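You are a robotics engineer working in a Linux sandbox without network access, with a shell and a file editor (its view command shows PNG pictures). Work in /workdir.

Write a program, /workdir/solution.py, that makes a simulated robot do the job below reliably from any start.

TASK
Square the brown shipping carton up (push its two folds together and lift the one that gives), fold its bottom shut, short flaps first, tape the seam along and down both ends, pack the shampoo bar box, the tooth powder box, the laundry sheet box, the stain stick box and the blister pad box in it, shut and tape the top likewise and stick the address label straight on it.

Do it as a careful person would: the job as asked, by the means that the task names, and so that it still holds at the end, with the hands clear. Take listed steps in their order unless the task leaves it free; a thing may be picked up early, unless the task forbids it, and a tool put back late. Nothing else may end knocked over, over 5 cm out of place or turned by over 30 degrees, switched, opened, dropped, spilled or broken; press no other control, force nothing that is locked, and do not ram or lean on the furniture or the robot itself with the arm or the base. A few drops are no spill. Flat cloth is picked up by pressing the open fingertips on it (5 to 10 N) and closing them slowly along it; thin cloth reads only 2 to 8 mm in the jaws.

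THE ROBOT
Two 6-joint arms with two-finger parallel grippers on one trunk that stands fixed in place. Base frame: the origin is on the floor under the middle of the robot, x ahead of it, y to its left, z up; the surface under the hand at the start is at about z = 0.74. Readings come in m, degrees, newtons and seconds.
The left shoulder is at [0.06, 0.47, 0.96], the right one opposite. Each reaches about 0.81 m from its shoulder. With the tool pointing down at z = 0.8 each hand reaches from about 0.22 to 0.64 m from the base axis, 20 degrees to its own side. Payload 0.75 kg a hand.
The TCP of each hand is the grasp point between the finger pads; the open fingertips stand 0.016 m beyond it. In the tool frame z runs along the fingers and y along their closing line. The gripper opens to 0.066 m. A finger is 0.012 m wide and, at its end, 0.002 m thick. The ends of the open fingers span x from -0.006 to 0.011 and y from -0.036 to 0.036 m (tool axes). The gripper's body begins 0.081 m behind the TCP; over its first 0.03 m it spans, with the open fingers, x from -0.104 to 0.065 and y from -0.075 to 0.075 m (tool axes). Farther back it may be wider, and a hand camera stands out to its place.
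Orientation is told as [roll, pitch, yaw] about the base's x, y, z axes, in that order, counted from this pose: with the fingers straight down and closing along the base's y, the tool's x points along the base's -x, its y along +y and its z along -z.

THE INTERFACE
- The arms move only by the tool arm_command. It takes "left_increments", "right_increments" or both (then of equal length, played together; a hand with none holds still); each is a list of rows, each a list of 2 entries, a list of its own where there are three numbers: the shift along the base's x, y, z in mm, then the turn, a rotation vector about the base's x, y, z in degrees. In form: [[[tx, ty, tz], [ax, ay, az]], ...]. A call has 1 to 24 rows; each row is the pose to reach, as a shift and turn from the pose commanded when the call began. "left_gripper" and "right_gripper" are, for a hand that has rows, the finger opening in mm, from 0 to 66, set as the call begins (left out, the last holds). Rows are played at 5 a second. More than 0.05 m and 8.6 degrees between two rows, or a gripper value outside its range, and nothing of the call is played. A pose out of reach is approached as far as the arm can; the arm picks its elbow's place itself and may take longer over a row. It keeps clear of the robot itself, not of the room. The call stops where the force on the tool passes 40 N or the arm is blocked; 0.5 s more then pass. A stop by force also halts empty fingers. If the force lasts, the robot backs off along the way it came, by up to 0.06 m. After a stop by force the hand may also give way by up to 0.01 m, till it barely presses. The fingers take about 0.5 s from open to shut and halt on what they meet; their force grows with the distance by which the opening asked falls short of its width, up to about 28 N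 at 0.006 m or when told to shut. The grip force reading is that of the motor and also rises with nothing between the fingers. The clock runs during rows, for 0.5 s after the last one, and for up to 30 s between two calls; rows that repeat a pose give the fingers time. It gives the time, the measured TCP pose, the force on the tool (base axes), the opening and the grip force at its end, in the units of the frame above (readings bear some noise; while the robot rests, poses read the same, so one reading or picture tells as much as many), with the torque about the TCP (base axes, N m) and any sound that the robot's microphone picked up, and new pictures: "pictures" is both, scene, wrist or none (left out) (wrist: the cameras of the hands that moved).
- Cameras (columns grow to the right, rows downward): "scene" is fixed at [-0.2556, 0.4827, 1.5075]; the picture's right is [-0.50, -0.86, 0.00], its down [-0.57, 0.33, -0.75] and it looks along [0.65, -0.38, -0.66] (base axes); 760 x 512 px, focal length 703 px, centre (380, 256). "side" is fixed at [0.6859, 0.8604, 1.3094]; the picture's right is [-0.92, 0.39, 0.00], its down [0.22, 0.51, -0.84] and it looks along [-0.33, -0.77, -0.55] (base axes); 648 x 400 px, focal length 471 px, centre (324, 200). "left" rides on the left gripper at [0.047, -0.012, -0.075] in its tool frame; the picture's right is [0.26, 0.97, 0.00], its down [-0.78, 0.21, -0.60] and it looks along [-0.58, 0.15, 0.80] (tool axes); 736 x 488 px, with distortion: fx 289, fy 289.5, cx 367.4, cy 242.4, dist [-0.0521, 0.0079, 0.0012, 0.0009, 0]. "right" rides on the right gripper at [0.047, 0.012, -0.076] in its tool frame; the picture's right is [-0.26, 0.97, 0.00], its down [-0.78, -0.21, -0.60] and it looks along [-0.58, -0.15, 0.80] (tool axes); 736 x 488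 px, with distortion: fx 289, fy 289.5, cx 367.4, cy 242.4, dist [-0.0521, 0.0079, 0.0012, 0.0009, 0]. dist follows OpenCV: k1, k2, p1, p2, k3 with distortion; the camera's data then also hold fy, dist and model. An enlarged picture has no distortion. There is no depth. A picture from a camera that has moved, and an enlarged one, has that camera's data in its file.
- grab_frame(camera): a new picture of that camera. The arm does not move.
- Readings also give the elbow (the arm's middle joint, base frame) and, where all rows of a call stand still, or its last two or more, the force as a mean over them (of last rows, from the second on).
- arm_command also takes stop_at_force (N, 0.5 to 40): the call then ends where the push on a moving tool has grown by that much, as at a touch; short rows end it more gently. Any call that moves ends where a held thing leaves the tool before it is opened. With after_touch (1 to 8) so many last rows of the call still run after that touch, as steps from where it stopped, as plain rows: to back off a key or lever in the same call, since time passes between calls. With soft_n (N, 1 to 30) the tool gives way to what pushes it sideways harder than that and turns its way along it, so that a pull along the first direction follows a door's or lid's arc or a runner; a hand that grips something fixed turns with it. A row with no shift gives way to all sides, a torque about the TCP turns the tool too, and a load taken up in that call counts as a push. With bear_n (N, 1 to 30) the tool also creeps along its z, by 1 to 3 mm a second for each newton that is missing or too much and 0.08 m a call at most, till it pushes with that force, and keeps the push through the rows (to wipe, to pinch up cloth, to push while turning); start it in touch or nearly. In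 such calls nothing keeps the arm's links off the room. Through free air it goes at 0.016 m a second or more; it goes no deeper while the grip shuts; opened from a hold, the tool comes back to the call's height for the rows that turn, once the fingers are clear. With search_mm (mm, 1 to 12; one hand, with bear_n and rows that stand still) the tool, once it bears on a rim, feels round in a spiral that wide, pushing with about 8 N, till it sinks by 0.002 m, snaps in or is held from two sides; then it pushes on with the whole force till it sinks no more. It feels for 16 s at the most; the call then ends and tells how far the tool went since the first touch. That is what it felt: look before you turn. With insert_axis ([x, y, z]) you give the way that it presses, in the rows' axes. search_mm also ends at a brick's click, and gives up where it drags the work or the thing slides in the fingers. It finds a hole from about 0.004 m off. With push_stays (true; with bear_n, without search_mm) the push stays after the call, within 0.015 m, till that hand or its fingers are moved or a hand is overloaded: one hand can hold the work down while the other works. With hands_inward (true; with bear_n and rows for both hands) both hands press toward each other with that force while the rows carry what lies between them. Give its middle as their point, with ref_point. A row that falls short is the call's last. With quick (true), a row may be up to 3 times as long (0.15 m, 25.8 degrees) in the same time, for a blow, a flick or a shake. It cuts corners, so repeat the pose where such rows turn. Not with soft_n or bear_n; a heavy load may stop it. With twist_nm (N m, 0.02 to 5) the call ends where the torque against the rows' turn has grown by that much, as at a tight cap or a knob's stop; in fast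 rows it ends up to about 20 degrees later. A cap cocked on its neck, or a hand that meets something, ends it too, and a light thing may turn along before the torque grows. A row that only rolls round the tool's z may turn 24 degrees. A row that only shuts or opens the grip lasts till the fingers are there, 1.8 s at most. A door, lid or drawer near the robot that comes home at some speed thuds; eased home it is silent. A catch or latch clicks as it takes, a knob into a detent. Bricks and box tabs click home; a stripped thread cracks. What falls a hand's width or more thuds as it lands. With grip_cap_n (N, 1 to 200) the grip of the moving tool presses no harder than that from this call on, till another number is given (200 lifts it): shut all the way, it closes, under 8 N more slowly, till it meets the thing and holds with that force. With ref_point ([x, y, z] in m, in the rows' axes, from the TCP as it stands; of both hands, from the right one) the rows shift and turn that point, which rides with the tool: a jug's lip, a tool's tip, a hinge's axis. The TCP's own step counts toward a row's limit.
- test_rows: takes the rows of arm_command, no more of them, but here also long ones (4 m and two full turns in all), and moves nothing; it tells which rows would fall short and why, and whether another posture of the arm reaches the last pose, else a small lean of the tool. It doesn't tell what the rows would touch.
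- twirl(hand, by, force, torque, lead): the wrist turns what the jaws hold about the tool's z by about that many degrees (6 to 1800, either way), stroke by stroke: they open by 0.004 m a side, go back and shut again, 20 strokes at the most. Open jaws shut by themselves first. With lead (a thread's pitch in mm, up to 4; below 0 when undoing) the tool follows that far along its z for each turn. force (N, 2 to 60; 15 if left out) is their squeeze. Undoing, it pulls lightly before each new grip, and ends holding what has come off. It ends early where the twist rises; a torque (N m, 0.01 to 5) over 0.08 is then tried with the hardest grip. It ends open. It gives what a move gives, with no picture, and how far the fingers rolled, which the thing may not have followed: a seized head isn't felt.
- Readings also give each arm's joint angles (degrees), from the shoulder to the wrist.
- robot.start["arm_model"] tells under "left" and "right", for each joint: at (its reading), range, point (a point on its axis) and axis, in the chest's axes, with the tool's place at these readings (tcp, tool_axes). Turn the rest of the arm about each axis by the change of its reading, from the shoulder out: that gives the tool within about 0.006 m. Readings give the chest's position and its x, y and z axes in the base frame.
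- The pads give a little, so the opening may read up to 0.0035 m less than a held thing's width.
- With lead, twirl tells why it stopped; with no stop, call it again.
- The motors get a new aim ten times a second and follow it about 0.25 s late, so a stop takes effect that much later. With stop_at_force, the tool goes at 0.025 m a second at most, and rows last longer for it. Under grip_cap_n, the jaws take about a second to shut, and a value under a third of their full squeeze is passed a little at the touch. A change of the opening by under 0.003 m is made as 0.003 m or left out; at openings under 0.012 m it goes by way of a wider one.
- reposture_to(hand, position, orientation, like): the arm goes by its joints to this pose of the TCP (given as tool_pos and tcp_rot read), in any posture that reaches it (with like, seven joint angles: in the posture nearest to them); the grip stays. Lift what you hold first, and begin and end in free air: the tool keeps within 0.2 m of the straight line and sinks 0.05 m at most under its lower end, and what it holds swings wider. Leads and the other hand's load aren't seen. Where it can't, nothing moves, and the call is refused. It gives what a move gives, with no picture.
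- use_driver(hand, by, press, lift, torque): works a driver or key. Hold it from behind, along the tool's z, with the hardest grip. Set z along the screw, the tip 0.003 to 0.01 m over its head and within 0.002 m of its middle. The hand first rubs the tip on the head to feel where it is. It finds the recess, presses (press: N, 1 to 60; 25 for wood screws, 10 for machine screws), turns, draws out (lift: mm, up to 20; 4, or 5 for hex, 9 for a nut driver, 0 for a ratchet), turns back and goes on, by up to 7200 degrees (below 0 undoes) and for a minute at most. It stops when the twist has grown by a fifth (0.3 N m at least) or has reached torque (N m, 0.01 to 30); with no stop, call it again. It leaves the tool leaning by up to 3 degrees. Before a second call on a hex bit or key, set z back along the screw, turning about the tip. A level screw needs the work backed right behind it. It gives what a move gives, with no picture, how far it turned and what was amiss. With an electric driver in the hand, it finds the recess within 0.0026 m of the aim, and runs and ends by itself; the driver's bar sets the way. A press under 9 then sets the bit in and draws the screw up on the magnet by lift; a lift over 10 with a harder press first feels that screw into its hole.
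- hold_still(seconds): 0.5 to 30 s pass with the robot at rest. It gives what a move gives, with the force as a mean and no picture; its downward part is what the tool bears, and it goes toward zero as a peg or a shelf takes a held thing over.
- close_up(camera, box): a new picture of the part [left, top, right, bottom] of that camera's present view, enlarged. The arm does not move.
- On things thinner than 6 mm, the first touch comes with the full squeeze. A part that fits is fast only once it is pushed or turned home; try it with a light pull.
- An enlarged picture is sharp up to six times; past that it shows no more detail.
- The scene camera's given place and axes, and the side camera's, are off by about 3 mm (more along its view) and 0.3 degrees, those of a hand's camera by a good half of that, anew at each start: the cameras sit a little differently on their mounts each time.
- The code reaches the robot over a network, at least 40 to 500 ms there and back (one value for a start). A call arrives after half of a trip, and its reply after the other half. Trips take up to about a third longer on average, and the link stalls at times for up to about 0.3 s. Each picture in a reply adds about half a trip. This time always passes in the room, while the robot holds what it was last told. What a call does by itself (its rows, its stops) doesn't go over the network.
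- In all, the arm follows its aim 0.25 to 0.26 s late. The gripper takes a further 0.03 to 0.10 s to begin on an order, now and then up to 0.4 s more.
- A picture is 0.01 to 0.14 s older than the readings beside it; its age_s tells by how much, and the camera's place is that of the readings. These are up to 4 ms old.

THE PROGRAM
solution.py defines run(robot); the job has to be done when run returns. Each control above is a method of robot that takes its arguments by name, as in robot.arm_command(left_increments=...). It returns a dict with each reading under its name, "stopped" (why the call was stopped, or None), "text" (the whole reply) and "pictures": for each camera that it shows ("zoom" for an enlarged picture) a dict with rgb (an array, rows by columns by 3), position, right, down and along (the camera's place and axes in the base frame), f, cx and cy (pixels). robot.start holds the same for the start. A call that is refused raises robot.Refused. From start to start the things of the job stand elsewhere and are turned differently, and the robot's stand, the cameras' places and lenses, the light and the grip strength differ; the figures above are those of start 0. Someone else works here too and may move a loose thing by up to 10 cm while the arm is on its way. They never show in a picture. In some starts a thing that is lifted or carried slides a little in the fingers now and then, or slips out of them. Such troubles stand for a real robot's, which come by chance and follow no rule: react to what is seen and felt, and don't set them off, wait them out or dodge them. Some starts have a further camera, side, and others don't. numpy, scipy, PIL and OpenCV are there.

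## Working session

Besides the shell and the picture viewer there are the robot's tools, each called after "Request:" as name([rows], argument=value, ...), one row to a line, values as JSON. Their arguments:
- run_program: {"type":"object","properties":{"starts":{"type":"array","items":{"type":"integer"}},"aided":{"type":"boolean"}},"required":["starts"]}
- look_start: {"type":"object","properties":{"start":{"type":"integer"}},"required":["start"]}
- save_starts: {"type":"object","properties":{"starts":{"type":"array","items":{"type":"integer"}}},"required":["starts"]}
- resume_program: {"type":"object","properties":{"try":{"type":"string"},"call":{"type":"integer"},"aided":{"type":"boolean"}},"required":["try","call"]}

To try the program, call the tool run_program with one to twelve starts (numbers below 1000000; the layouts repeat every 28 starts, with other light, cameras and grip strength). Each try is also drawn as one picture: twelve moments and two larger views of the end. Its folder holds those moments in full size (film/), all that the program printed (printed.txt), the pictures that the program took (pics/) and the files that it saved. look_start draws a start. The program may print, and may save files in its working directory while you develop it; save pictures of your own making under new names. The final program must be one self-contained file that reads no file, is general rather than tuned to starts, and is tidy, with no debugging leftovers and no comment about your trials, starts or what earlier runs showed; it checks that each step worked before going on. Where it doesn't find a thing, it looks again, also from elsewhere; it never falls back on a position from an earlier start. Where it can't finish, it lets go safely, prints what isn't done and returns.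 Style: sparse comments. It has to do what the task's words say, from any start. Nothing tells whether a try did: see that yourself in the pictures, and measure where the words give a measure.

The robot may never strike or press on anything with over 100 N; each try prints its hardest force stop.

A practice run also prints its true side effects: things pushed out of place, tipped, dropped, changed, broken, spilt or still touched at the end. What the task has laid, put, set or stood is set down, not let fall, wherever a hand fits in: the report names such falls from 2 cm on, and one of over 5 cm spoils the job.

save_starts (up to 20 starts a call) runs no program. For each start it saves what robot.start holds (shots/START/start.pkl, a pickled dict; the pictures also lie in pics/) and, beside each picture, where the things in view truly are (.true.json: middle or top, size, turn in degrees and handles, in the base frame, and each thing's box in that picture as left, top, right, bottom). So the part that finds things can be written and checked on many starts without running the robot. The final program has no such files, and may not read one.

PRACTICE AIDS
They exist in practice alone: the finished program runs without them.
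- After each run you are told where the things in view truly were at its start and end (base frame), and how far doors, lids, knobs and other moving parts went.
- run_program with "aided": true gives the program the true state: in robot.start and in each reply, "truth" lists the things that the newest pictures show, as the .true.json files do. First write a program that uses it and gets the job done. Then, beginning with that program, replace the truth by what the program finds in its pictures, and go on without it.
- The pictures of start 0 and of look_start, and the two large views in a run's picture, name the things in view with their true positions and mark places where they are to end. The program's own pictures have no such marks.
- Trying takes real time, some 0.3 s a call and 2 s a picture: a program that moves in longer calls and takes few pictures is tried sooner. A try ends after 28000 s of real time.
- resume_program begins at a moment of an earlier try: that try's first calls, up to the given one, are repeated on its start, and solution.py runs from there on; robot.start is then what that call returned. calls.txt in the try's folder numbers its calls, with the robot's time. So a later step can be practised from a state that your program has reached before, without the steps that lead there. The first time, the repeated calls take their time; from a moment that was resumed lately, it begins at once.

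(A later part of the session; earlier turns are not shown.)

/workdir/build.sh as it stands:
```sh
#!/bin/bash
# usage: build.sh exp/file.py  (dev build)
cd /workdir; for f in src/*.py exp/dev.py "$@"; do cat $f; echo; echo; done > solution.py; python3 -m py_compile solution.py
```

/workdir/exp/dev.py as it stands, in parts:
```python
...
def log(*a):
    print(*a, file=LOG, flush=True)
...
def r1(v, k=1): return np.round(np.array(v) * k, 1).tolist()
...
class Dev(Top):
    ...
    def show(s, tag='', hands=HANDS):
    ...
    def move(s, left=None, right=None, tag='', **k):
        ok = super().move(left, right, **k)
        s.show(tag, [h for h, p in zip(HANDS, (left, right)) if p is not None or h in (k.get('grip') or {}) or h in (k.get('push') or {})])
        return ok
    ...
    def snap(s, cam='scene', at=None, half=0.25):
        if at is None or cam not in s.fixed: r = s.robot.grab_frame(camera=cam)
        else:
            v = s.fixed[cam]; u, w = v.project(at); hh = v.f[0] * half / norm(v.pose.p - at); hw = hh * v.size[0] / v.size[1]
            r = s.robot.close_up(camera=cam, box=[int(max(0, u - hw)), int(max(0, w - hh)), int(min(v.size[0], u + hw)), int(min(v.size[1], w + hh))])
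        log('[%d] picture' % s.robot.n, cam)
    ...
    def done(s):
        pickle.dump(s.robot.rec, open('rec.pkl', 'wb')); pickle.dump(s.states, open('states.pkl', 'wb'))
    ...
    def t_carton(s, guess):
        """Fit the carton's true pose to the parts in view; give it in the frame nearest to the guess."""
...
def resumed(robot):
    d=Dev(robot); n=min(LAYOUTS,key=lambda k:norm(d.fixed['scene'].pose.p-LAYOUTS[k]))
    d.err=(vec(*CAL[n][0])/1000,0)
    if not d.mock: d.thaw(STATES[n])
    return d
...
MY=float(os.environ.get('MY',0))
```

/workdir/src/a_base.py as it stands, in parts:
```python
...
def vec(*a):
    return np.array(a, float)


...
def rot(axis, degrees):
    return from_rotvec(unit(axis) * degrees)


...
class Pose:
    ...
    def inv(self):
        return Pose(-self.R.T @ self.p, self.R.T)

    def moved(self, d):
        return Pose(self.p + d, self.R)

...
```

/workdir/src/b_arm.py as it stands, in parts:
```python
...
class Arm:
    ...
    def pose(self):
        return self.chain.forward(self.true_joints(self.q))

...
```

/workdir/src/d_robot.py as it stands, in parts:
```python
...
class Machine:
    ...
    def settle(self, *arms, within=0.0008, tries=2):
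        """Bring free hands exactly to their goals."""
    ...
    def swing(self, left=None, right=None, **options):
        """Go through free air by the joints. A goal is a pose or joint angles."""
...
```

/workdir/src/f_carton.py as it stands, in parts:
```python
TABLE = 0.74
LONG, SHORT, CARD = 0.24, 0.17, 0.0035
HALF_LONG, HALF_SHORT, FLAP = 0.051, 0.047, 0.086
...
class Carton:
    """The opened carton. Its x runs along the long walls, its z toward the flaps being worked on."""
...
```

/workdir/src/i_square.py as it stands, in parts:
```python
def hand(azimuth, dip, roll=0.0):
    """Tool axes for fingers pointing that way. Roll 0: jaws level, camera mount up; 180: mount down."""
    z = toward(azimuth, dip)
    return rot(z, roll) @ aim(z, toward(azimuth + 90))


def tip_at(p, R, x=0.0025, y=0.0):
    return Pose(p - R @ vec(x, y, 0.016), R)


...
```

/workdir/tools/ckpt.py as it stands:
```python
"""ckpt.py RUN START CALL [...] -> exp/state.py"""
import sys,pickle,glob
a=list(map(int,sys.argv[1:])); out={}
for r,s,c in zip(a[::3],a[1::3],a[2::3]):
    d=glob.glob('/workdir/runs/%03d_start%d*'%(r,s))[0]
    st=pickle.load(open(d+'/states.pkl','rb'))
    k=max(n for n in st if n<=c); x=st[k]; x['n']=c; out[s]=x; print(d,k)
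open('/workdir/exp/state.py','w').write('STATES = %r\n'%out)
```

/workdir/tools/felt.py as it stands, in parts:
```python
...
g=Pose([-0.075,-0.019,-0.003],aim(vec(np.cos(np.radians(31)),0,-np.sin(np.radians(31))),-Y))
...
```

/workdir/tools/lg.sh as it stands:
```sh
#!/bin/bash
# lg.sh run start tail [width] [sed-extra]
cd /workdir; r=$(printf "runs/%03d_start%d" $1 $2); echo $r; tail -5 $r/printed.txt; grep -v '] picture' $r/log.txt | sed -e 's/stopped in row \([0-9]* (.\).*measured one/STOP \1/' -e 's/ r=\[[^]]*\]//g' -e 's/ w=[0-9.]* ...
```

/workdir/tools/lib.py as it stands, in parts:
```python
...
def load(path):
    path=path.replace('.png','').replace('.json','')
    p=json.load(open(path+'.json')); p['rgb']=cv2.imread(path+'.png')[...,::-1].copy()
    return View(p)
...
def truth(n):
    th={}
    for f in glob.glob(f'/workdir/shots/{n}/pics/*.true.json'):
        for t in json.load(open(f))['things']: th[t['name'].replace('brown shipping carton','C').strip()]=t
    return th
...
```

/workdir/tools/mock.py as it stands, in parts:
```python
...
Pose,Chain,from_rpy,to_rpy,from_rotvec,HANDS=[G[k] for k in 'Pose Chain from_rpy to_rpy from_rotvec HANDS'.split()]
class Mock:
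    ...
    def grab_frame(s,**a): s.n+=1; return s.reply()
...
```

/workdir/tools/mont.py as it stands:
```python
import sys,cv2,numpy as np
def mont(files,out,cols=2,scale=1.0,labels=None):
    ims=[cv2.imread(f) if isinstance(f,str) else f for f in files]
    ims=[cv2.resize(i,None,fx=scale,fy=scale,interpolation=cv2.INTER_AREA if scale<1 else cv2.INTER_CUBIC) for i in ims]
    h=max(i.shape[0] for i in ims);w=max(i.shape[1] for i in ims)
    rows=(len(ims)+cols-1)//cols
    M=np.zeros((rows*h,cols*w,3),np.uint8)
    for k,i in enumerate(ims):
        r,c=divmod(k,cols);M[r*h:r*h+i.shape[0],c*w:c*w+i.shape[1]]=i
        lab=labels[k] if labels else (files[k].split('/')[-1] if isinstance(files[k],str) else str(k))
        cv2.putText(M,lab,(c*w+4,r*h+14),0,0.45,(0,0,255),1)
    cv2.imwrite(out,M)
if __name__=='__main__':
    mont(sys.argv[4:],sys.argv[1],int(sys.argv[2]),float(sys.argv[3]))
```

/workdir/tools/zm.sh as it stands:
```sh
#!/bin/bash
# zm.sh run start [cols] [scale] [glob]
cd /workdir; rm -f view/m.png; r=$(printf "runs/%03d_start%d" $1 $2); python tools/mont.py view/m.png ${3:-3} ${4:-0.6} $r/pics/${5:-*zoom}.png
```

```bash
cd /workdir; tools/lg.sh 57 9 130 200 's/ bbf=.*C=/ C=/'
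```

```text
runs/057_start9
[358] roll 96 t=562.7 | l [443 117 881] d=[7.4 3.7 -4.5] F=[9 -3 6] | r [375 -52 881] d=[-6.4 3.8 -0.4] F=[-7 -5 11] # C=[322 26 792]/93/90
[359] jaws t=564.4 | l [442 118 880] d=[5.8 2.1 -2.0] F=[4 -3 10] | r [375 -53 877] d=[-5.8 5.3 -0.1] F=[0 2 13] # C=[322 26 792]/93/90
[360] jaws t=566.0 | l [441 119 876] d=[4.6 0.8 -1.6] F=[3 -3 10] | r [375 -54 875] d=[-5.8 6.7 1.9] F=[1 5 11] # C=[322 26 792]/93/90
[361] back t=567.9 | l [450 117 887] d=[5.1 3.6 -1.9] F=[1 0 -4] | r [369 -54 884] d=[-3.4 2.8 -1.1] F=[1 2 -4] # C=[324 26 792]/94/90
[362] out t=570.2 | l [446 205 928] d=[0.8 -0.4 -5.1] F=[7 -2 -3] | r [371 -147 929] d=[-0.1 0.0 -4.8] F=[7 4 -4] # C=[324 25 792]/94/90
carton [411.1, 31.3, 792.0] yaw -86.2 z [-0. 0. 1.] th 89.7 parts 10 res 2.6 C=[324, 25, 792]/94/90
[365] t=575.1 | l [480 60 969] d=[1.6 0.5 -4.3] F=[-9 6 -1] | r [335 0 971] d=[0.9 0.4 -0.7] F=[-4 -6 0] # C=[324 25 792]/94/90
[366] t=576.5 | l [481 59 920] d=[2.2 -0.0 -2.4] F=[0 0 4] | r [334 0 921] d=[-0.1 0.8 -1.1] F=[0 1 3] # C=[324 25 792]/94/90
[367] long 32 t=578.3 | l [458 60 905] d=[8.1 3.0 0.6] F=[11 -7 -1] | r [358 5 906] d=[-4.8 4.2 1.7] F=[-7 -6 3] # C=[325 26 792]/94/90
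[368] long 60 t=579.6 | l [448 60 896] d=[10.2 3.6 5.2] F=[10 -5 1] | r [368 9 895] d=[-7.1 7.3 3.7] F=[-7 -6 6] # C=[325 26 792]/94/90
[369] long 93 t=581.2 | l [439 59 859] d=[13.0 4.1 6.0] F=[4 0 9] | r [381 12 859] d=[-6.5 9.5 6.3] F=[-8 -6 9] # C=[325 26 792]/94/90
[370] astride t=583.7 | l [403 112 862] d=[1.3 -5.8 2.4] F=[1 -3 6] # C=[325 26 792]/94/90
[371] t=585.7 | l [405 111 865] d=[3.5 -6.6 4.9] F=[7 -8 17] # C=[325 26 792]/94/90
[372] hold t=587.2 | r [391 -37 931] d=[0.6 -0.1 -2.0] F=[5 6 -4] # C=[325 26 792]/94/90
[374] t=591.3 | r [402 -300 999] d=[2.4 -0.0 -0.9] F=[4 1 -2] # C=[325 26 792]/94/90
carton [411.4, 32.6, 791.2] yaw -85.7 z [-0. 0. 1.] th 89.9 parts 8 res 1.9 C=[325, 26, 792]/94/90
gun [0.582, -0.243, 0.769] 12.0 0
[377] t=591.3 | l [405 111 865] d=[3.3 -6.3 4.9] F=[3 -6 16] | r [402 -300 999] d=[2.4 -0.0 -0.9] F=[4 1 -2] # C=[325 26 792]/94/90
[378] t=593.3 | l [405 111 866] d=[3.9 -6.8 6.1] F=[6 -8 21] # C=[325 26 792]/94/90
[379] t=595.6 | r [509 -280 1063] d=[-0.1 -0.2 -2.8] F=[8 4 2] # C=[325 26 792]/94/90
[380] t=598.9 | r [508 -278 835] d=[-0.6 1.6 -1.4] F=[0 0 2] # C=[325 27 792]/94/90
[381] t=600.2 | r [509 -277 796] d=[0.4 3.3 -0.3] F=[-4 -1 4] # C=[325 27 792]/94/90
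[382] t=601.0 | r [509 -282 795] d=[0.5 -2.5 -1.3] F=[6 2 -6] # C=[325 27 792]/94/90
[383] t=602.5 | r [511 -281 765] d=[1.9 -1.4 -0.7] F=[-4 -1 4] # C=[325 27 792]/94/90
[384] t=604.5 | r [511 -281 766] d=[2.3 -0.9 -0.2] F=[-2 -1 3] # C=[325 27 792]/94/90
[385] lift t=606.6 | r [508 -282 831] d=[-1.1 -1.8 -5.1] F=[2 2 -10] # C=[325 27 792]/94/90
[386] t=610.1 | r [510 -281 1061] d=[0.7 -0.7 -5.4] F=[3 0 -9] # C=[325 27 792]/94/90
[387] t=613.3 | r [398 -228 1069] d=[0.2 -0.7 -4.4] F=[-3 0 -3] # C=[325 27 792]/94/90
[388] t=615.0 | r [389 -127 1020] d=[-0.8 0.5 -4.0] F=[0 -1 -1] # C=[325 27 792]/94/90
[389] t=615.9 | r [390 -128 1022] d=[-0.4 -0.3 -1.3] F=[4 3 -8] # C=[325 27 792]/94/90
held [-43.8, 20.6, 64.0] dip 30.3 side 0.6 w 21.7 [-0.3, -0.01, -0.2]
 roller [-10.9, -15.8, 32.1] pitch 32.9 yaw -1.8 tilt 1.3
[390] press t=617.5 | r [391 -127 999] d=[0.9 0.6 3.0] F=[1 0 4] # C=[325 27 792]/94/90 || heard: rip
held [-42.7, 17.9, 64.7] dip 29.8 side 1.9 w 21.9 [0.51, 0.14, 0.18]
 roller [-16.5, -14.5, 12.6] pitch 30.2 yaw -0.7 tilt 2.9
[391] t=619.0 | r [409 -125 998] d=[-0.7 0.6 2.2] F=[-10 -3 0] # C=[325 27 792]/94/90
held [-43.6, 18.3, 64.6] dip 29.9 side 2.2 w 22.1 [0.49, 0.05, -0.07]
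 roller [-17.0, 4.1, 11.5] pitch 30.2 yaw -0.8 tilt 2.5
[392] t=620.0 | r [418 -124 996] d=[-0.2 1.8 3.5] F=[-9 -3 2] # C=[325 27 792]/94/90
held [-43.2, 18.6, 64.7] dip 30.0 side 2.6 w 22.1 [0.57, 0.04, -0.02]
 roller [-19.9, 13.1, 11.9] pitch 29.4 yaw -0.7 tilt 3.1
[393] t=621.3 | r [404 -128 991] d=[3.8 -1.0 1.0] F=[11 4 0] # C=[325 27 792]/94/90
held [-45.6, 20.7, 61.8] dip 32.8 side 3.9 w 22.3 [0.39, 0.04, 0.06]
 roller [-18.6, 9.9, 11.3] pitch 28.2 yaw -3.6 tilt 4.1
MISS
[394] t=622.8 | r [413 -146 994] d=[1.5 0.3 -1.9] F=[-9 -2 -2] # C=[325 27 792]/94/90
held [-44.0, 21.1, 63.0] dip 30.5 side 4.2 w 22.3 [0.19, -0.08, -0.22]
 roller [0.7, 8.6, 11.8] pitch 28.9 yaw -1.6 tilt 2.4
[395] t=623.8 | r [412 -152 992] d=[0.3 0.3 -0.4] F=[8 4 -2] # C=[325 27 792]/94/90 || heard: rip
held [-44.1, 20.7, 62.8] dip 30.9 side 4.3 w 22.3 [0.5, 0.0, -0.08]
 roller [6.2, 7.8, 12.1] pitch 28.1 yaw -1.5 tilt 2.9
[396] t=625.1 | r [414 -165 994] d=[0.9 0.5 -2.1] F=[11 4 -3] # C=[325 27 792]/94/90
held [-44.3, 21.1, 62.5] dip 31.4 side 4.6 w 22.3 [0.36, -0.09, -0.25]
 roller [19.8, 9.6, 12.8] pitch 28.3 yaw -2.2 tilt 2.6
[397] t=626.1 | r [414 -172 992] d=[0.8 0.9 -0.3] F=[10 4 -1] # C=[325 27 792]/94/90 || heard: rip
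held [-43.8, 20.5, 62.4] dip 30.8 side 4.3 w 22.3 [0.48, 0.05, -0.13]
 roller [26.6, 7.9, 11.8] pitch 28.3 yaw -1.6 tilt 2.6
[398] t=627.4 | r [415 -185 993] d=[0.7 0.9 -2.2] F=[10 4 -3] # C=[325 27 792]/94/90
held [-43.6, 20.9, 62.3] dip 30.7 side 4.6 w 22.3 [0.33, -0.04, -0.23]
 roller [39.7, 7.4, 12.8] pitch 28.3 yaw -1.7 tilt 2.2
[399] t=628.5 | r [415 -191 992] d=[-0.2 1.5 -0.7] F=[10 4 -2] # C=[325 27 792]/94/90 || heard: rip
held [-43.3, 20.9, 62.8] dip 30.1 side 4.2 w 22.3 [0.46, -0.08, -0.24]
 roller [45.5, 4.9, 11.8] pitch 28.3 yaw -1.0 tilt 2.3
[400] t=629.8 | r [417 -205 993] d=[0.7 0.6 -2.6] F=[10 4 -3] # C=[325 27 792]/94/90
held [-43.5, 20.4, 63.0] dip 30.1 side 4.0 w 22.3 [0.36, -0.02, -0.23]
 roller [60.7, 5.0, 10.7] pitch 28.9 yaw -1.2 tilt 1.6
[401] t=630.8 | r [418 -212 992] d=[1.1 1.0 -0.9] F=[9 3 -2] # C=[325 27 792]/94/90 || heard: rip
held [-43.2, 20.8, 62.1] dip 30.2 side 4.3 w 22.3 [0.49, 0.03, -0.12]
 roller [66.6, 6.0, 11.7] pitch 28.3 yaw -1.1 tilt 2.0
[402] t=632.1 | r [419 -225 993] d=[1.2 0.5 -2.4] F=[11 3 -3] # C=[325 27 792]/94/90
held [-44.3, 20.4, 62.7] dip 30.6 side 4.1 w 22.3 [0.32, -0.09, -0.24]
 roller [81.0, 7.9, 10.7] pitch 28.9 yaw -1.8 tilt 1.9
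[403] t=633.2 | r [419 -231 991] d=[1.0 1.1 -1.8] F=[4 2 0] # C=[325 27 792]/94/90 || heard: rip
held [-43.4, 20.8, 63.1] dip 30.2 side 4.2 w 22.3 [0.51, -0.09, -0.18]
 roller [85.3, 6.1, 11.1] pitch 28.1 yaw -1.0 tilt 2.4
[404] t=634.4 | r [420 -244 993] d=[0.5 1.7 -2.9] F=[8 2 -3] # C=[325 27 792]/94/90
held [-43.6, 20.6, 62.6] dip 30.2 side 4.1 w 22.3 [0.36, -0.1, -0.23]
 roller [99.8, 5.3, 10.7] pitch 28.9 yaw -1.2 tilt 1.8
[405] t=635.5 | r [420 -251 992] d=[0.7 1.6 -1.3] F=[2 3 2] # C=[325 27 792]/94/90 || heard: rip
held [-43.6, 21.2, 62.0] dip 30.2 side 4.8 w 22.3 [0.53, -0.08, -0.18]
 roller [104.6, 6.2, 12.7] pitch 27.7 yaw -1.1 tilt 2.1
[406] end t=636.5 | r [421 -257 993] d=[0.8 1.2 -2.8] F=[3 2 -4] # C=[325 27 792]/94/90
held [-43.7, 20.3, 62.0] dip 30.6 side 4.1 w 22.5 [0.32, -0.04, -0.14]
 roller [114.0, 7.9, 10.7] pitch 28.9 yaw -1.6 tilt 2.3
[407] t=638.0 | r [421 -259 1022] d=[0.7 -0.3 -2.3] F=[3 1 -8] # C=[325 27 792]/94/90
[408] t=641.7 | r [410 -315 907] d=[0.9 -0.6 -0.2] F=[4 -2 -8] # C=[325 27 792]/94/90
held [-45.7, 17.5, 63.7] dip 30.7 side 0.2 w 21.7 [-0.46, 0.08, 0.26]
 roller [134.6, -7.4, -11.2] pitch 10.5 yaw -2.5 tilt 0.2
[409] press t=643.0 | r [406 -308 907] d=[-3.0 5.9 -0.8] F=[8 -4 -8] # C=[325 27 792]/94/90 || heard: rip
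held [-46.7, 11.6, 65.0] dip 30.4 side -5.1 w 23.2 [-0.75, 0.04, 0.21]
 roller [134.9, -15.2, -30.2] pitch 15.9 yaw -1.3 tilt -0.1
[410] t=644.2 | r [421 -307 912] d=[-3.0 6.3 -3.3] F=[-8 -5 -1] # C=[325 27 792]/94/90
held [-47.1, 12.5, 65.1] dip 30.6 side -4.9 w 23.2 [-1.22, -0.09, 0.11]
 roller [134.0, -0.8, -24.2] pitch 15.9 yaw -1.4 tilt -0.7
[411] t=645.3 | r [421 -307 918] d=[-2.9 6.2 -3.6] F=[6 -4 -10] # C=[325 27 792]/94/90 || heard: rip
held [-47.2, 11.8, 65.3] dip 30.6 side -4.9 w 23.2 [-1.13, -0.11, 0.03]
 roller [134.0, -1.1, -19.2] pitch 15.9 yaw -1.4 tilt -0.9
[412] t=646.8 | r [423 -306 900] d=[-1.0 6.9 -1.4] F=[-6 -4 -1] # C=[325 27 792]/94/90
held [-46.7, 11.5, 64.9] dip 30.4 side -5.5 w 23.2 [-0.53, 0.14, 0.11]
 roller [135.1, 1.2, -38.5] pitch 16.5 yaw -1.4 tilt -0.6
[413] t=647.8 | r [423 -306 893] d=[-0.8 4.7 -1.3] F=[-7 -5 0] # C=[325 27 792]/94/90 || heard: rip
held [-48.0, 11.7, 65.5] dip 31.0 side -5.4 w 23.2 [-0.61, 0.11, 0.12]
 roller [134.1, 3.5, -45.4] pitch 16.5 yaw -2.0 tilt -0.7
[414] t=649.1 | r [423 -307 879] d=[-1.3 6.3 -2.6] F=[-6 -4 0] # C=[325 27 792]/94/90 || heard: snap rip
held [-47.5, 11.3, 65.2] dip 30.6 side -5.2 w 23.2 [-0.56, 0.12, 0.06]
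 roller [134.1, 0.8, -58.2] pitch 15.9 yaw -1.4 tilt -0.9
[415] t=650.6 | r [427 -332 878] d=[1.5 0.7 -3.4] F=[-2 0 -2] # C=[324 27 792]/94/90
[416] snap t=653.9 | r [424 -310 1068] d=[-0.2 0.5 -2.0] F=[4 0 -8] # C=[324 27 792]/94/90 || heard: snap
[418] t=656.4 | l [404 117 859] d=[2.8 -0.6 -0.2] F=[-2 1 -3] # C=[324 27 792]/94/90
[419] t=657.8 | l [404 118 935] d=[2.6 0.3 -4.5] F=[1 -2 -4] # C=[324 27 792]/94/90
[420] t=661.1 | r [510 -281 1063] d=[0.3 -0.4 -3.0] F=[0 -1 0] # C=[324 27 792]/94/90
[421] t=664.1 | r [509 -279 834] d=[0.2 1.8 -2.0] F=[0 -1 -1] # C=[324 27 792]/94/90
[422] nose t=665.8 | r [512 -280 808] d=[3.2 0.7 1.9] F=[-5 -1 3] # C=[324 27 792]/94/90
[423] down t=667.7 | r [512 -281 768] d=[2.2 -0.4 -0.1] F=[-5 -1 4] # C=[324 27 792]/94/90
[424] t=669.1 | r [513 -281 768] d=[3.2 -0.3 0.2] F=[-4 -2 2] # C=[324 27 792]/94/90
[425] off t=670.4 | r [513 -280 837] d=[3.3 0.5 0.9] F=[3 1 -5] # C=[324 27 792]/94/90
[426] t=673.3 | r [509 -280 1065] d=[-0.5 1.0 -1.0] F=[2 2 -4] # C=[324 27 792]/94/90
gun [0.582, -0.24, 0.769] 15.0 0
carton [411.0, 33.3, 791.8] yaw -85.7 z [0.01 0. 1. ] th 89.9 parts 10 res 2.7 C=[324, 27, 792]/94/90
[430] t=678.9 | l [311 151 907] d=[2.0 1.6 -3.6] F=[5 -6 -1] | r [503 -86 913] d=[1.7 2.0 2.8] F=[-9 -8 -1] # C=[324 27 792]/94/90
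[431] cage t=681.2 | l [319 142 838] d=[1.7 0.4 -3.3] F=[-4 5 1] | r [495 -78 848] d=[2.5 1.7 7.4] F=[7 6 -1] # C=[324 27 792]/94/90
[432] turn t=684.6 | l [512 127 836] d=[2.4 2.3 -4.0] F=[-8 7 1] | r [305 -63 842] d=[4.6 0.3 0.8] F=[-3 -7 2] # C=[396 121 792]/11/90
[433] t=686.3 | l [520 135 908] d=[3.2 1.0 -2.5] F=[1 -1 -5] | r [294 -71 911] d=[1.4 1.4 0.5] F=[1 1 -5] # C=[396 121 792]/11/90
carton [412.5, 35.6, 791.8] yaw -168.8 z [ 0.01 -0. 1. ] th 89.9 parts 11 res 2.8 C=[396, 121, 792]/11/90
[436] t=688.8 | l [437 111 912] d=[-0.0 -0.0 -0.0] F=[13 -4 -1] | r [397 -9 925] d=[-0.0 -0.0 -0.0] F=[-12 -11 -1] # C=[396 121 792]/11/90 || left hand out of reach approached as far as the arm can: r
[437] cage t=691.6 STOP 11 (l | l [367 129 866] d=[-0.0 -0.0 -0.0] F=[-5 5 0] | r [444 16 869] d=[-0.0 -0.0 -0.0] F=[13 14 -1] # C=[396 120 792]/11/90
[438] turn t=696.5 | l [482 150 837] d=[-1.1 -1.1 -4.2] F=[-7 5 0] | r [341 -80 864] d=[10.8 5.3 24.1] F=[6 2 12] # C=[352 61 792]/-18/90
[439] t=698.2 | l [491 161 907] d=[0.1 1.0 -3.9] F=[1 -2 -5] | r [313 -87 915] d=[-8.8 7.2 5.2] F=[1 1 -5] # C=[363 53 792]/-28/90
carton [322.4, -23.7, 791.8] yaw 151.7 z [ 0. -0.01 1. ] th 89.9 parts 11 res 6.0 C=[363, 53, 792]/-28/90
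[442] t=698.2 | l [491 161 907] d=[0.1 1.0 -3.9] F=[1 -2 -5] | r [313 -87 915] d=[-8.8 7.2 5.2] F=[1 1 -5] # C=[363 53 792]/-28/90
```

```bash
cd /workdir; tools/zm.sh 57 9 2 0.8; grep -n '^\[436\]' runs/057_start9/log.txt | cut -c1-700; python - <<'E'
import pickle
rec=pickle.load(open('/workdir/runs/057_start9/rec.pkl','rb'))
for i,(n,k,r) in enumerate(rec):
    if r.get('heard'): print(i+338,repr(r['heard']),end='; ')
E
```

```text
143:[436]  t=688.8 rt=714  | l [437 111 912] d=[-0.0 -0.0 -0.0] r=[0.0 0.0 0.0] F=[13 -4 -1] w=55.9 q=[44 28 80 -4 59 -42] | r [397 -9 925] d=[-0.0 -0.0 -0.0] r=[0.0 0.0 0.0] F=[-12 -11 -1] w=55.9 q=[53 38 60 4 68 -38] # bbf=90.0 btf=90.3 fbf=90.0 ftf=90.3 lbf=89.7 ltf=90.0 lw=89.9 rbf=89.7 rtf=90.0 C=[396 121 792]/11/90 || left hand out of reach approached as far as the arm can: row 6 (row 6: the arm would meet the other arm; short by 0.012 m and 4.0 degrees) | right hand out of reach approached as far as the arm can:
390 'rip'; 395 'rip'; 397 'rip'; 399 'rip'; 401 'rip'; 403 'rip'; 405 'rip'; 409 'rip'; 411 'rip'; 413 'rip'; 414 'snap, rip'; 416 'snap'; 
```

View /workdir/view/m.png

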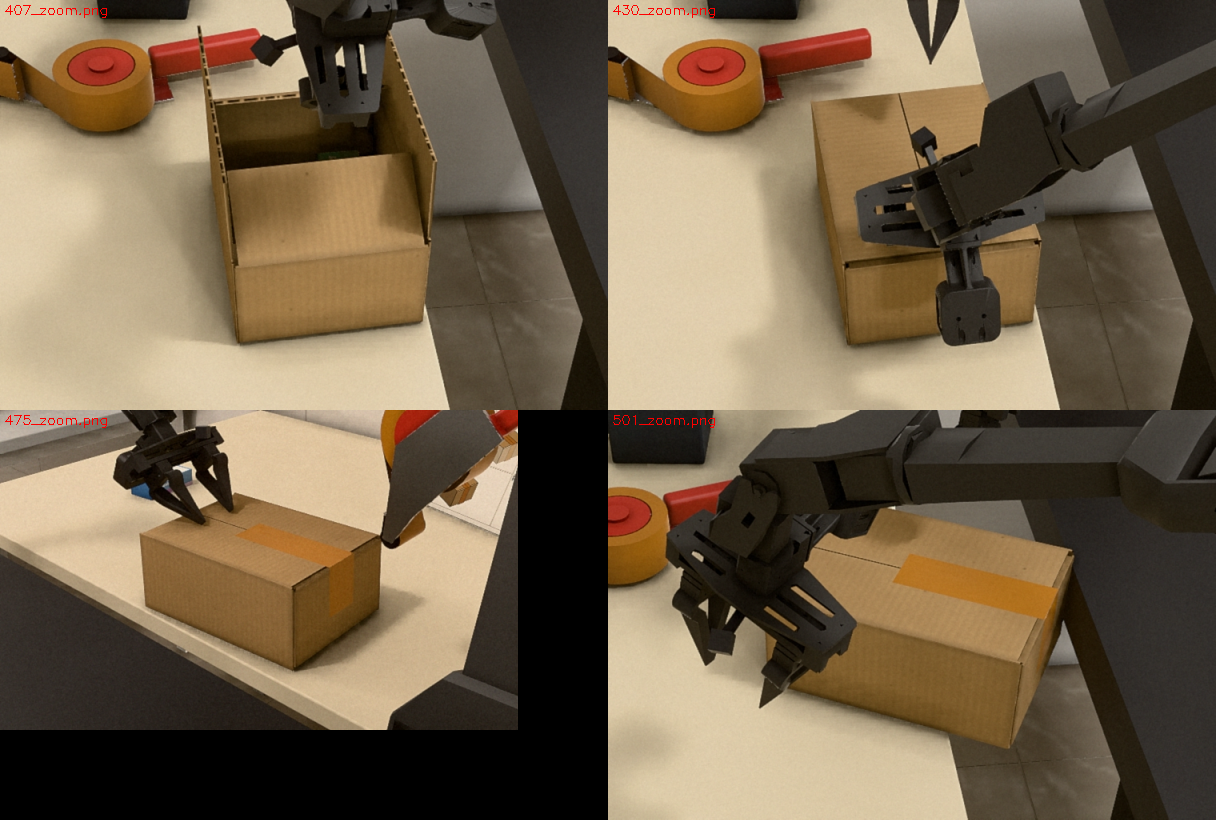

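```bash
cd /workdir; cat > exp/e33.py <<'E'
def run(robot):
    d=resumed(robot); L,arm=d.left,d.right
    try:
        c=d.t_carton(Carton(Pose([0.39,MY,TABLE+HALF_LONG+CARD],rot(Z,-90))))
        t=d.truth['address label']; lab=Pose(np.array(t['centre'])+d.err[0],rot(Z,t['yaw']+90))
        def lt(tag):
            d.robot.grab_frame(camera='side'); log(tag,{k:v for k,v in d.truth['address label'].items() if k not in('name','box')})
        grasp=tip_at(vec(-0.057+0.018,0,0),hand(0,20,90))
        arm.point=vec(0.0025,0,0.016); g=lab@grasp; way=lab.R[:,0]
        d.swing(L.goal.moved(0.1*Y+0.06*Z),g.moved(-0.04*way+0.12*Z),grip={'right':30})
        d.move(right=g.moved(-0.035*way)); d.settle(arm); d.robot.grab_frame(camera='right')
        d.move(right=g,speed=0.04); d.snap('side',lab.p,0.1)
        d.move(grip={'right':0},rest=4); d.snap('side',lab.p,0.1); lt('shut')
        d.move(right=g.moved(-0.01*way+0.015*Z),speed=0.03); d.snap('side',lab.p,0.1); lt('up')
        d.move(right=g.moved(-0.03*way+0.05*Z),speed=0.04); d.snap('side',lab.p,0.1); lt('up')
        d.move(right=g.moved(-0.03*way+0.12*Z),speed=0.06); d.snap('side',lab.p+0.1*Z,0.1); lt('up'); d.robot.grab_frame(camera='right')
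        goal=c.pose@Pose(vec(0.05,0.02,HALF_LONG+CARD),rot(Z,180))@grasp
        d.swing(right=goal.moved(0.1*Z),speed=0.12); d.snap('side',goal.p+0.05*Z,0.13); d.snap('scene',goal.p+0.05*Z,0.13); lt('over'); log(r1(arm.tip,1000))
        d.keep['c']=c.pose; d.keep['goal']=goal; d.snap('scene',vec(0.8,-0.1,0.8),0.12); d.show()
    finally: d.done()
E
python tools/ckpt.py 57 9 429; ./build.sh exp/state.py exp/e33.py; MY=0.03 python tools/mock.py 9; python - <<'E'
import json,glob
for n in range(28):
    for f in glob.glob(f'/workdir/shots/{n}/pics/*.true.json'):
        t=[t for t in json.load(open(f))['things'] if 'address' in t['name']]
        if t: print(n,t[0]['centre'][:2],t[0]['yaw'],end=' | '); break
E
```

```text
/workdir/runs/057_start9 426
start 9 calls 27 t 31
0 [0.521, -0.453] -78.0 | 1 [0.599, -0.459] -121.0 | 2 [0.475, -0.442] -114.0 | 3 [0.563, -0.48] -90.0 | 4 [0.563, -0.48] -90.0 | 5 [0.627, -0.489] -102.0 | 6 [0.466, -0.582] -62.0 | 7 [0.439, -0.463] -128.0 | 8 [0.471, -0.408] -109.0 | 9 [0.538, -0.456] -97.0 | 10 [0.5, -0.352] -122.0 | 11 [0.613, -0.38] -90.0 | 12 [0.613, -0.43] -90.0 | 13 [0.679, -0.551] -89.0 | 14 [0.499, -0.502] -112.0 | 15 [0.682, -0.309] -81.0 | 16 [0.472, -0.349] -79.0 | 17 [0.527, -0.458] -69.0 | 18 [0.552, -0.493] -86.0 | 19 [0.536, -0.395] -77.0 | 20 [0.391, -0.39] -116.0 | 21 [0.635, -0.369] -74.0 | 22 [0.563, -0.48] -90.0 | 23 [0.431, -0.468] -82.0 | 24 [0.513, -0.48] -90.0 | 25 [0.563, -0.38] -90.0 | 26 [0.647, -0.303] -75.0 | 27 [0.453, -0.387] -83.0 | 
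```

Request:
resume_program(try="057_start9", call=429, aided=true)

```text
start 9: the program ran to its end; ended at 709 s after 31 calls; force stops 0; side effects: wj label is still touched; wj goods was dropped, not set down; stain stick box was let fall 6 cm into its place; picture: runs/058_start9/film.png
truly, at the start (base frame, m): brown shipping carton middle [0.447, 0.091, 0.742], turned -94.0 degrees; shampoo bar box middle [0.374, 0.376, 0.757], turned -178.0 degrees; brown shipping carton inside top [0.402, 0.095, 0.828], turned -94.0 degrees; tooth powder box middle [0.51, 0.356, 0.758], turned -23.0 degrees; laundry sheet box middle [0.598, 0.466, 0.755], turned 5.0 degrees; stain stick box middle [0.545, 0.561, 0.756], turned -170.0 degrees; blister pad box middle [0.732, 0.308, 0.753], turned -6.0 degrees; address label middle [0.538, -0.456, 0.815], turned -97.0 degrees; brown shipping carton back bottom flap middle [0.34, -0.071, 0.752], turned to 0.0 degrees (shut 90.0, open 0.0); brown shipping carton right bottom flap middle [0.341, -0.106, 0.745], turned to -0.0 degrees (shut 90.0, open 0.0); brown shipping carton front bottom flap middle [0.353, 0.098, 0.742], turned to 0.0 degrees (shut 90.0, open 0.0); brown shipping carton back wall middle [0.434, -0.078, 0.752], turned to 178.0 degrees (shut 90.0, open 0.0); brown shipping carton left bottom flap middle [0.36, 0.133, 0.749], turned to 0.0 degrees (shut 90.0, open 0.0); brown shipping carton left wall middle [0.449, 0.126, 0.749], turned to 2.0 degrees (shut 90.0, open 0.0); brown shipping carton back top flap middle [0.527, -0.085, 0.752], turned to 0.0 degrees (shut 90.0, open 0.0); brown shipping carton front top flap middle [0.54, 0.084, 0.742], turned to 0.0 degrees (shut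 90.0, open 0.0)
truly, at the end (base frame, m): brown shipping carton middle [0.325, 0.027, 0.792], turned 94.0 degrees; laundry sheet box middle [0.598, 0.466, 0.755], turned 5.0 degrees; address label middle [0.441, -0.02, 0.925], turned 4.0 degrees; brown shipping carton left top flap middle [0.417, -0.045, 0.839], turned to 90.0 degrees (shut 90.0, open 0.0); brown shipping carton back top flap middle [0.455, 0.037, 0.843], turned to 90.3 degrees (shut 90.0, open 0.0); brown shipping carton left wall middle [0.42, -0.088, 0.792], turned to 89.9 degrees (shut 90.0, open 0.0); brown shipping carton front top flap middle [0.368, 0.03, 0.843], turned to 90.3 degrees (shut 90.0, open 0.0); brown shipping carton right top flap middle [0.405, 0.112, 0.839], turned to 90.0 degrees (shut 90.0, open 0.0); brown shipping carton back wall middle [0.498, 0.04, 0.792], turned to 90.1 degrees (shut 90.0, open 0.0); brown shipping carton right wall middle [0.402, 0.155, 0.792], turned to 89.9 degrees (shut 90.0, open 0.0); red tape gun middle [0.584, -0.238, 0.769], turned 16.0 degrees; label feeder middle [0.564, -0.46, 0.777], turned -97.0 degrees
truly, parts that move: brown shipping carton back bottom flap turns from 90 (shut) to 0 (open) degrees: 0 at the start, 0 to 90 on the way, 90 at the end; brown shipping carton right bottom flap turns from 90 (shut) to 0 (open) degrees: -0 at the start, -0 to -0 on the way, -0 at the end; brown shipping carton front bottom flap turns from 90 (shut) to 0 (open) degrees: 0 at the start, 0 to 0 on the way, 0 at the end; brown shipping carton back wall turns from 90 (shut) to 0 (open) degrees: 178 at the start, 90.1 to 178 on the way, 90.1 at the end; brown shipping carton left bottom flap turns from 90 (shut) to 0 (open) degrees: 0 at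 the start, 0 to 89.7 on the way, 89.7 at the end; brown shipping carton left wall turns from 90 (shut) to 0 (open) degrees: 2 at the start, 2 to 89.9 on the way, 89.9 at the end; brown shipping carton back top flap turns from 90 (shut) to 0 (open) degrees: 0 at the start, -1.2 to 90.3 on the way, 90.3 at the end; brown shipping carton front top flap turns from 90 (shut) to 0 (open) degrees: 0 at the start, 0 to 90.3 on the way, 90.3 at the end
```

```bash
cd /workdir; tools/lg.sh 58 9 40 260 's/ # .*C=[^|]*//'; tools/zm.sh 58 9 3 0.65
```

```text
runs/058_start9
carton [411.2, 33.5, 791.2] yaw -85.7 z [0. 0. 1.] th 89.9 parts 8 res 1.9 bbf=90.0 btf=90.3 fbf=90.0 ftf=90.3 lbf=89.7 ltf=90.0 lw=89.9 rbf=89.7 rtf=90.0 C=[325, 27, 792]/94/90
[435] t=683.9 | l [404 219 995] d=[2.4 1.3 -4.9] F=[8 -3 -1] | r [441 -450 940] d=[-0.1 -0.1 -0.3] F=[5 1 -4]
[436] t=685.5 | r [447 -449 820] d=[1.5 1.0 0.0] F=[-2 0 6]
[437] t=686.4 | r [445 -451 820] d=[-0.9 -0.7 -0.8] F=[2 -1 -8]
[438] t=687.3 | r [447 -449 821] d=[1.1 1.4 1.0] F=[-2 1 -8]
[440] t=689.5 | r [482 -455 821] d=[1.3 -0.2 0.8] F=[-3 1 4]
[442] t=691.7 | r [483 -455 823] d=[2.1 -0.6 2.7] F=[-11 0 9]
shut {'centre': [0.539, -0.456, 0.818], 'size': [0.076, 0.114, 0.0], 'yaw': -97.0, 'tilt': 0, 'foot_top_z': [0.815, 0.822]}
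[445] t=693.6 | r [471 -454 835] d=[0.7 -0.6 -0.7] F=[3 -1 -9]
up {'centre': [0.527, -0.455, 0.825], 'size': [0.076, 0.114, 0.0], 'yaw': -97.0, 'tilt': 9, 'foot_top_z': [0.815, 0.835]}
[448] t=696.0 | r [450 -451 870] d=[-0.8 -0.6 -0.8] F=[4 0 -9]
up {'centre': [0.5, -0.452, 0.843], 'size': [0.076, 0.114, 0.0], 'yaw': -97.0, 'tilt': 32, 'foot_top_z': [0.815, 0.871]}
[451] t=698.5 | r [449 -449 940] d=[-1.5 2.1 -0.7] F=[0 1 -6]
up {'centre': [0.5, -0.448, 0.913], 'size': [0.076, 0.114, 0.0], 'yaw': -96.0, 'tilt': 34, 'foot_top_z': [0.884, 0.942]}
[456] t=708.2 | r [442 -71 954] d=[4.3 -0.1 2.6] F=[-6 -4 1]
over {'centre': [0.441, -0.02, 0.925], 'size': [0.076, 0.114, 0.0], 'yaw': 4.0, 'tilt': 35, 'foot_top_z': [0.895, 0.955]}
[438.6, -56.4, 948.3]
[460] t=708.2 | l [402 221 995] d=[0.7 2.9 -4.1] F=[2 -2 -1] | r [442 -71 954] d=[4.3 -0.1 2.6] F=[-6 -4 1]
```

View /workdir/view/m.png

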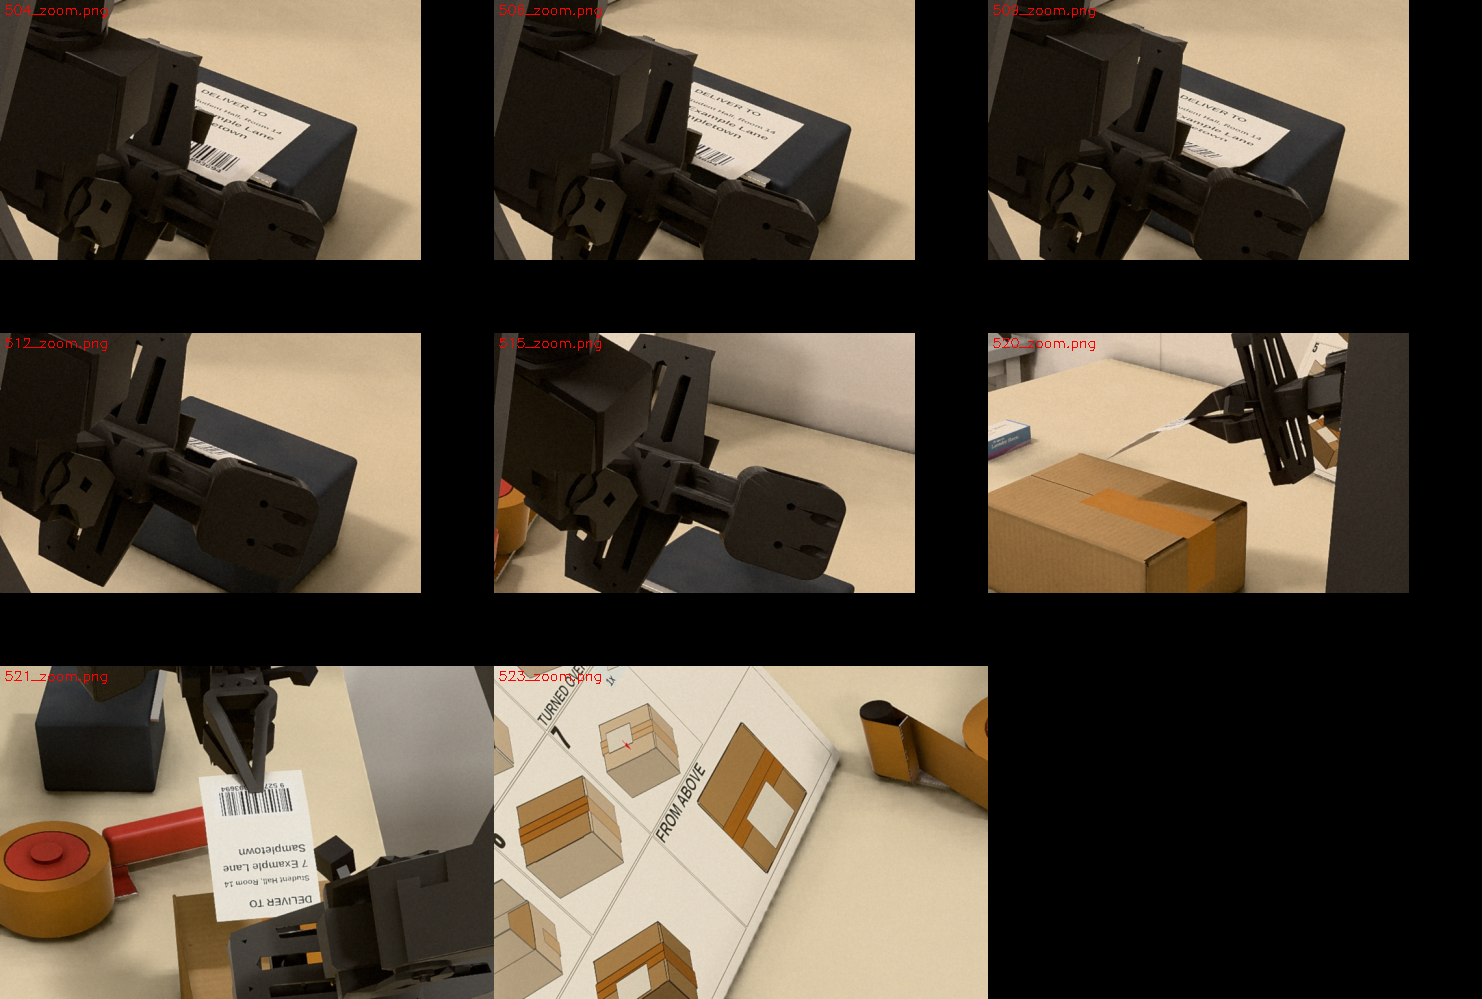

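```bash
cd /workdir; cat > exp/e34.py <<'E'
def run(robot):
    d=resumed(robot); L,arm=d.left,d.right
    try:
        c=d.t_carton(Carton(Pose([0.39,MY,TABLE+HALF_LONG+CARD],rot(Z,-90))))
        def lt(tag):
            d.robot.grab_frame(camera='side'); t=d.truth['address label']; log(tag,r1(c.pose.inv()@(np.array(t['centre'])+d.err[0])-(HALF_LONG+CARD)*Z,1000),'yaw',t['yaw']-c.yaw,{k:v for k,v in t.items() if k not in('name','box','centre','size','yaw')})
        spot=c.pose@Pose(vec(0,-0.04,HALF_LONG+CARD))
        at=lambda back,up,dip: spot@tip_at(vec(0.039+back,0,up),hand(180,dip,90))
        press=lambda u,up=0: spot@tip_at(vec(u,0,up),hand(0,47,180),-0.0025)
        L.point=vec(-0.0025,0,0.016)
        d.swing(press(-0.1,0.07),at(-0.018,0.075,20),grip={'left':50}); d.settle(arm); lt('over')
        d.move(right=[at(-0.018,0.052,20),at(-0.012,0.04,21)],speed=0.03); lt('touch'); d.snap('side',spot.p,0.1)
        d.move(right=[at(-0.005,0.025,23),at(0,0.008,25)],speed=0.03); lt('laid'); d.snap('side',spot.p,0.1)
        d.move([press(-0.045,0.03),press(-0.045)],speed=0.06); d.move(push={'left':-5*Z}); lt('pressed')
        d.move(press(0.0),speed=0.04); lt('slid'); d.snap('side',spot.p,0.1)
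        d.move(right=at(0,0.013,25),grip={'right':12},rest=2); lt('open'); d.snap('side',spot.p,0.1)
        d.move(right=at(0.025,0.013,25),speed=0.02); lt('back'); d.snap('side',spot.p,0.1)
        d.move(right=at(0.07,0.03,25),speed=0.04); lt('away'); d.snap('side',spot.p,0.1)
        d.move(right=at(0.15,0.1,25))
        d.move(press(0.05),speed=0.04); lt('slid'); d.snap('side',spot.p,0.1)
        d.move(press(0.05,0.02),push={'left':0}); d.move([press(-0.05,0.02),press(-0.05)],grip={'left':16}); d.move(push={'left':-5*Z}); d.move(press(0.05),speed=0.04)
        d.move(push={'left':0}); d.move(press(-0.1,0.12)); lt('end'); d.snap('side',spot.p,0.1); d.snap('scene',spot.p,0.1)
    finally: d.done()
E
python tools/ckpt.py 58 9 460; ./build.sh exp/state.py exp/e34.py; MY=0.03 python tools/mock.py 9
```

```text
/workdir/runs/058_start9 460
start 9 calls 38 t 36
```

Request:
resume_program(try="058_start9", call=460, aided=true)

```text
start 9: the program ran to its end; ended at 747 s after 41 calls; force stops 0; side effects: wj goods was dropped, not set down; stain stick box was let fall 6 cm into its place; picture: runs/059_start9/film.png
truly, at the start (base frame, m): brown shipping carton middle [0.447, 0.091, 0.742], turned -94.0 degrees; shampoo bar box middle [0.374, 0.376, 0.757], turned -178.0 degrees; brown shipping carton inside top [0.402, 0.095, 0.828], turned -94.0 degrees; tooth powder box middle [0.51, 0.356, 0.758], turned -23.0 degrees; laundry sheet box middle [0.598, 0.466, 0.755], turned 5.0 degrees; stain stick box middle [0.545, 0.561, 0.756], turned -170.0 degrees; blister pad box middle [0.732, 0.308, 0.753], turned -6.0 degrees; address label middle [0.538, -0.456, 0.815], turned -97.0 degrees; brown shipping carton back bottom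 flap middle [0.34, -0.071, 0.752], turned to 0.0 degrees (shut 90.0, open 0.0); brown shipping carton right bottom flap middle [0.341, -0.106, 0.745], turned to -0.0 degrees (shut 90.0, open 0.0); brown shipping carton front bottom flap middle [0.353, 0.098, 0.742], turned to 0.0 degrees (shut 90.0, open 0.0); brown shipping carton back wall middle [0.434, -0.078, 0.752], turned to 178.0 degrees (shut 90.0, open 0.0); brown shipping carton left bottom flap middle [0.36, 0.133, 0.749], turned to 0.0 degrees (shut 90.0, open 0.0); brown shipping carton left wall middle [0.449, 0.126, 0.749], turned to 2.0 degrees (shut 90.0, open 0.0); brown shipping carton back top flap middle [0.527, -0.085, 0.752], turned to 0.0 degrees (shut 90.0, open 0.0); brown shipping carton front top flap middle [0.54, 0.084, 0.742], turned to 0.0 degrees (shut 90.0, open 0.0)
truly, at the end (base frame, m): brown shipping carton middle [0.348, -0.129, 0.792], turned 98.0 degrees; tooth powder box middle [0.403, -0.18, 0.765], turned -85.0 degrees; laundry sheet box middle [0.598, 0.466, 0.755], turned 5.0 degrees; address label middle [0.395, -0.12, 0.846], turned 8.0 degrees; brown shipping carton front top flap middle [0.391, -0.123, 0.843], turned to 90.3 degrees (shut 90.0, open 0.0); brown shipping carton left top flap middle [0.445, -0.195, 0.839], turned to 90.0 degrees (shut 90.0, open 0.0); brown shipping carton back top flap middle [0.478, -0.111, 0.843], turned to 90.2 degrees (shut 90.0, open 0.0); brown shipping carton right top flap middle [0.424, -0.04, 0.839], turned to 90.0 degrees (shut 90.0, open 0.0); brown shipping carton left wall middle [0.451, -0.238, 0.792], turned to 89.9 degrees (shut 90.0, open 0.0); brown shipping carton front bottom flap middle [0.391, -0.123, 0.742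], turned to 90.0 degrees (shut 90.0, open 0.0); brown shipping carton back wall middle [0.52, -0.106, 0.792], turned to 90.1 degrees (shut 90.0, open 0.0); brown shipping carton right wall middle [0.418, 0.003, 0.792], turned to 89.9 degrees (shut 90.0, open 0.0); brown shipping carton back bottom flap middle [0.478, -0.111, 0.742], turned to 90.0 degrees (shut 90.0, open 0.0); red tape gun middle [0.584, -0.238, 0.769], turned 16.0 degrees; label feeder middle [0.564, -0.46, 0.777], turned -97.0 degrees
truly, parts that move: brown shipping carton back bottom flap turns from 90 (shut) to 0 (open) degrees: 0 at the start, 0 to 90 on the way, 90 at the end; brown shipping carton right bottom flap turns from 90 (shut) to 0 (open) degrees: -0 at the start, -0 to -0 on the way, -0 at the end; brown shipping carton front bottom flap turns from 90 (shut) to 0 (open) degrees: 0 at the start, 0 to 90 on the way, 90 at the end; brown shipping carton back wall turns from 90 (shut) to 0 (open) degrees: 178 at the start, 90.1 to 178 on the way, 90.1 at the end; brown shipping carton left bottom flap turns from 90 (shut) to 0 (open) degrees: 0 at the start, 0 to 0 on the way, 0 at the end; brown shipping carton left wall turns from 90 (shut) to 0 (open) degrees: 2 at the start, 2 to 89.9 on the way, 89.9 at the end; brown shipping carton back top flap turns from 90 (shut) to 0 (open) degrees: 0 at the start, 0 to 90.3 on the way, 90.2 at the end; brown shipping carton front top flap turns from 90 (shut) to 0 (open) degrees: 0 at the start, 0 to 90.3 on the way, 90.3 at the end
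```

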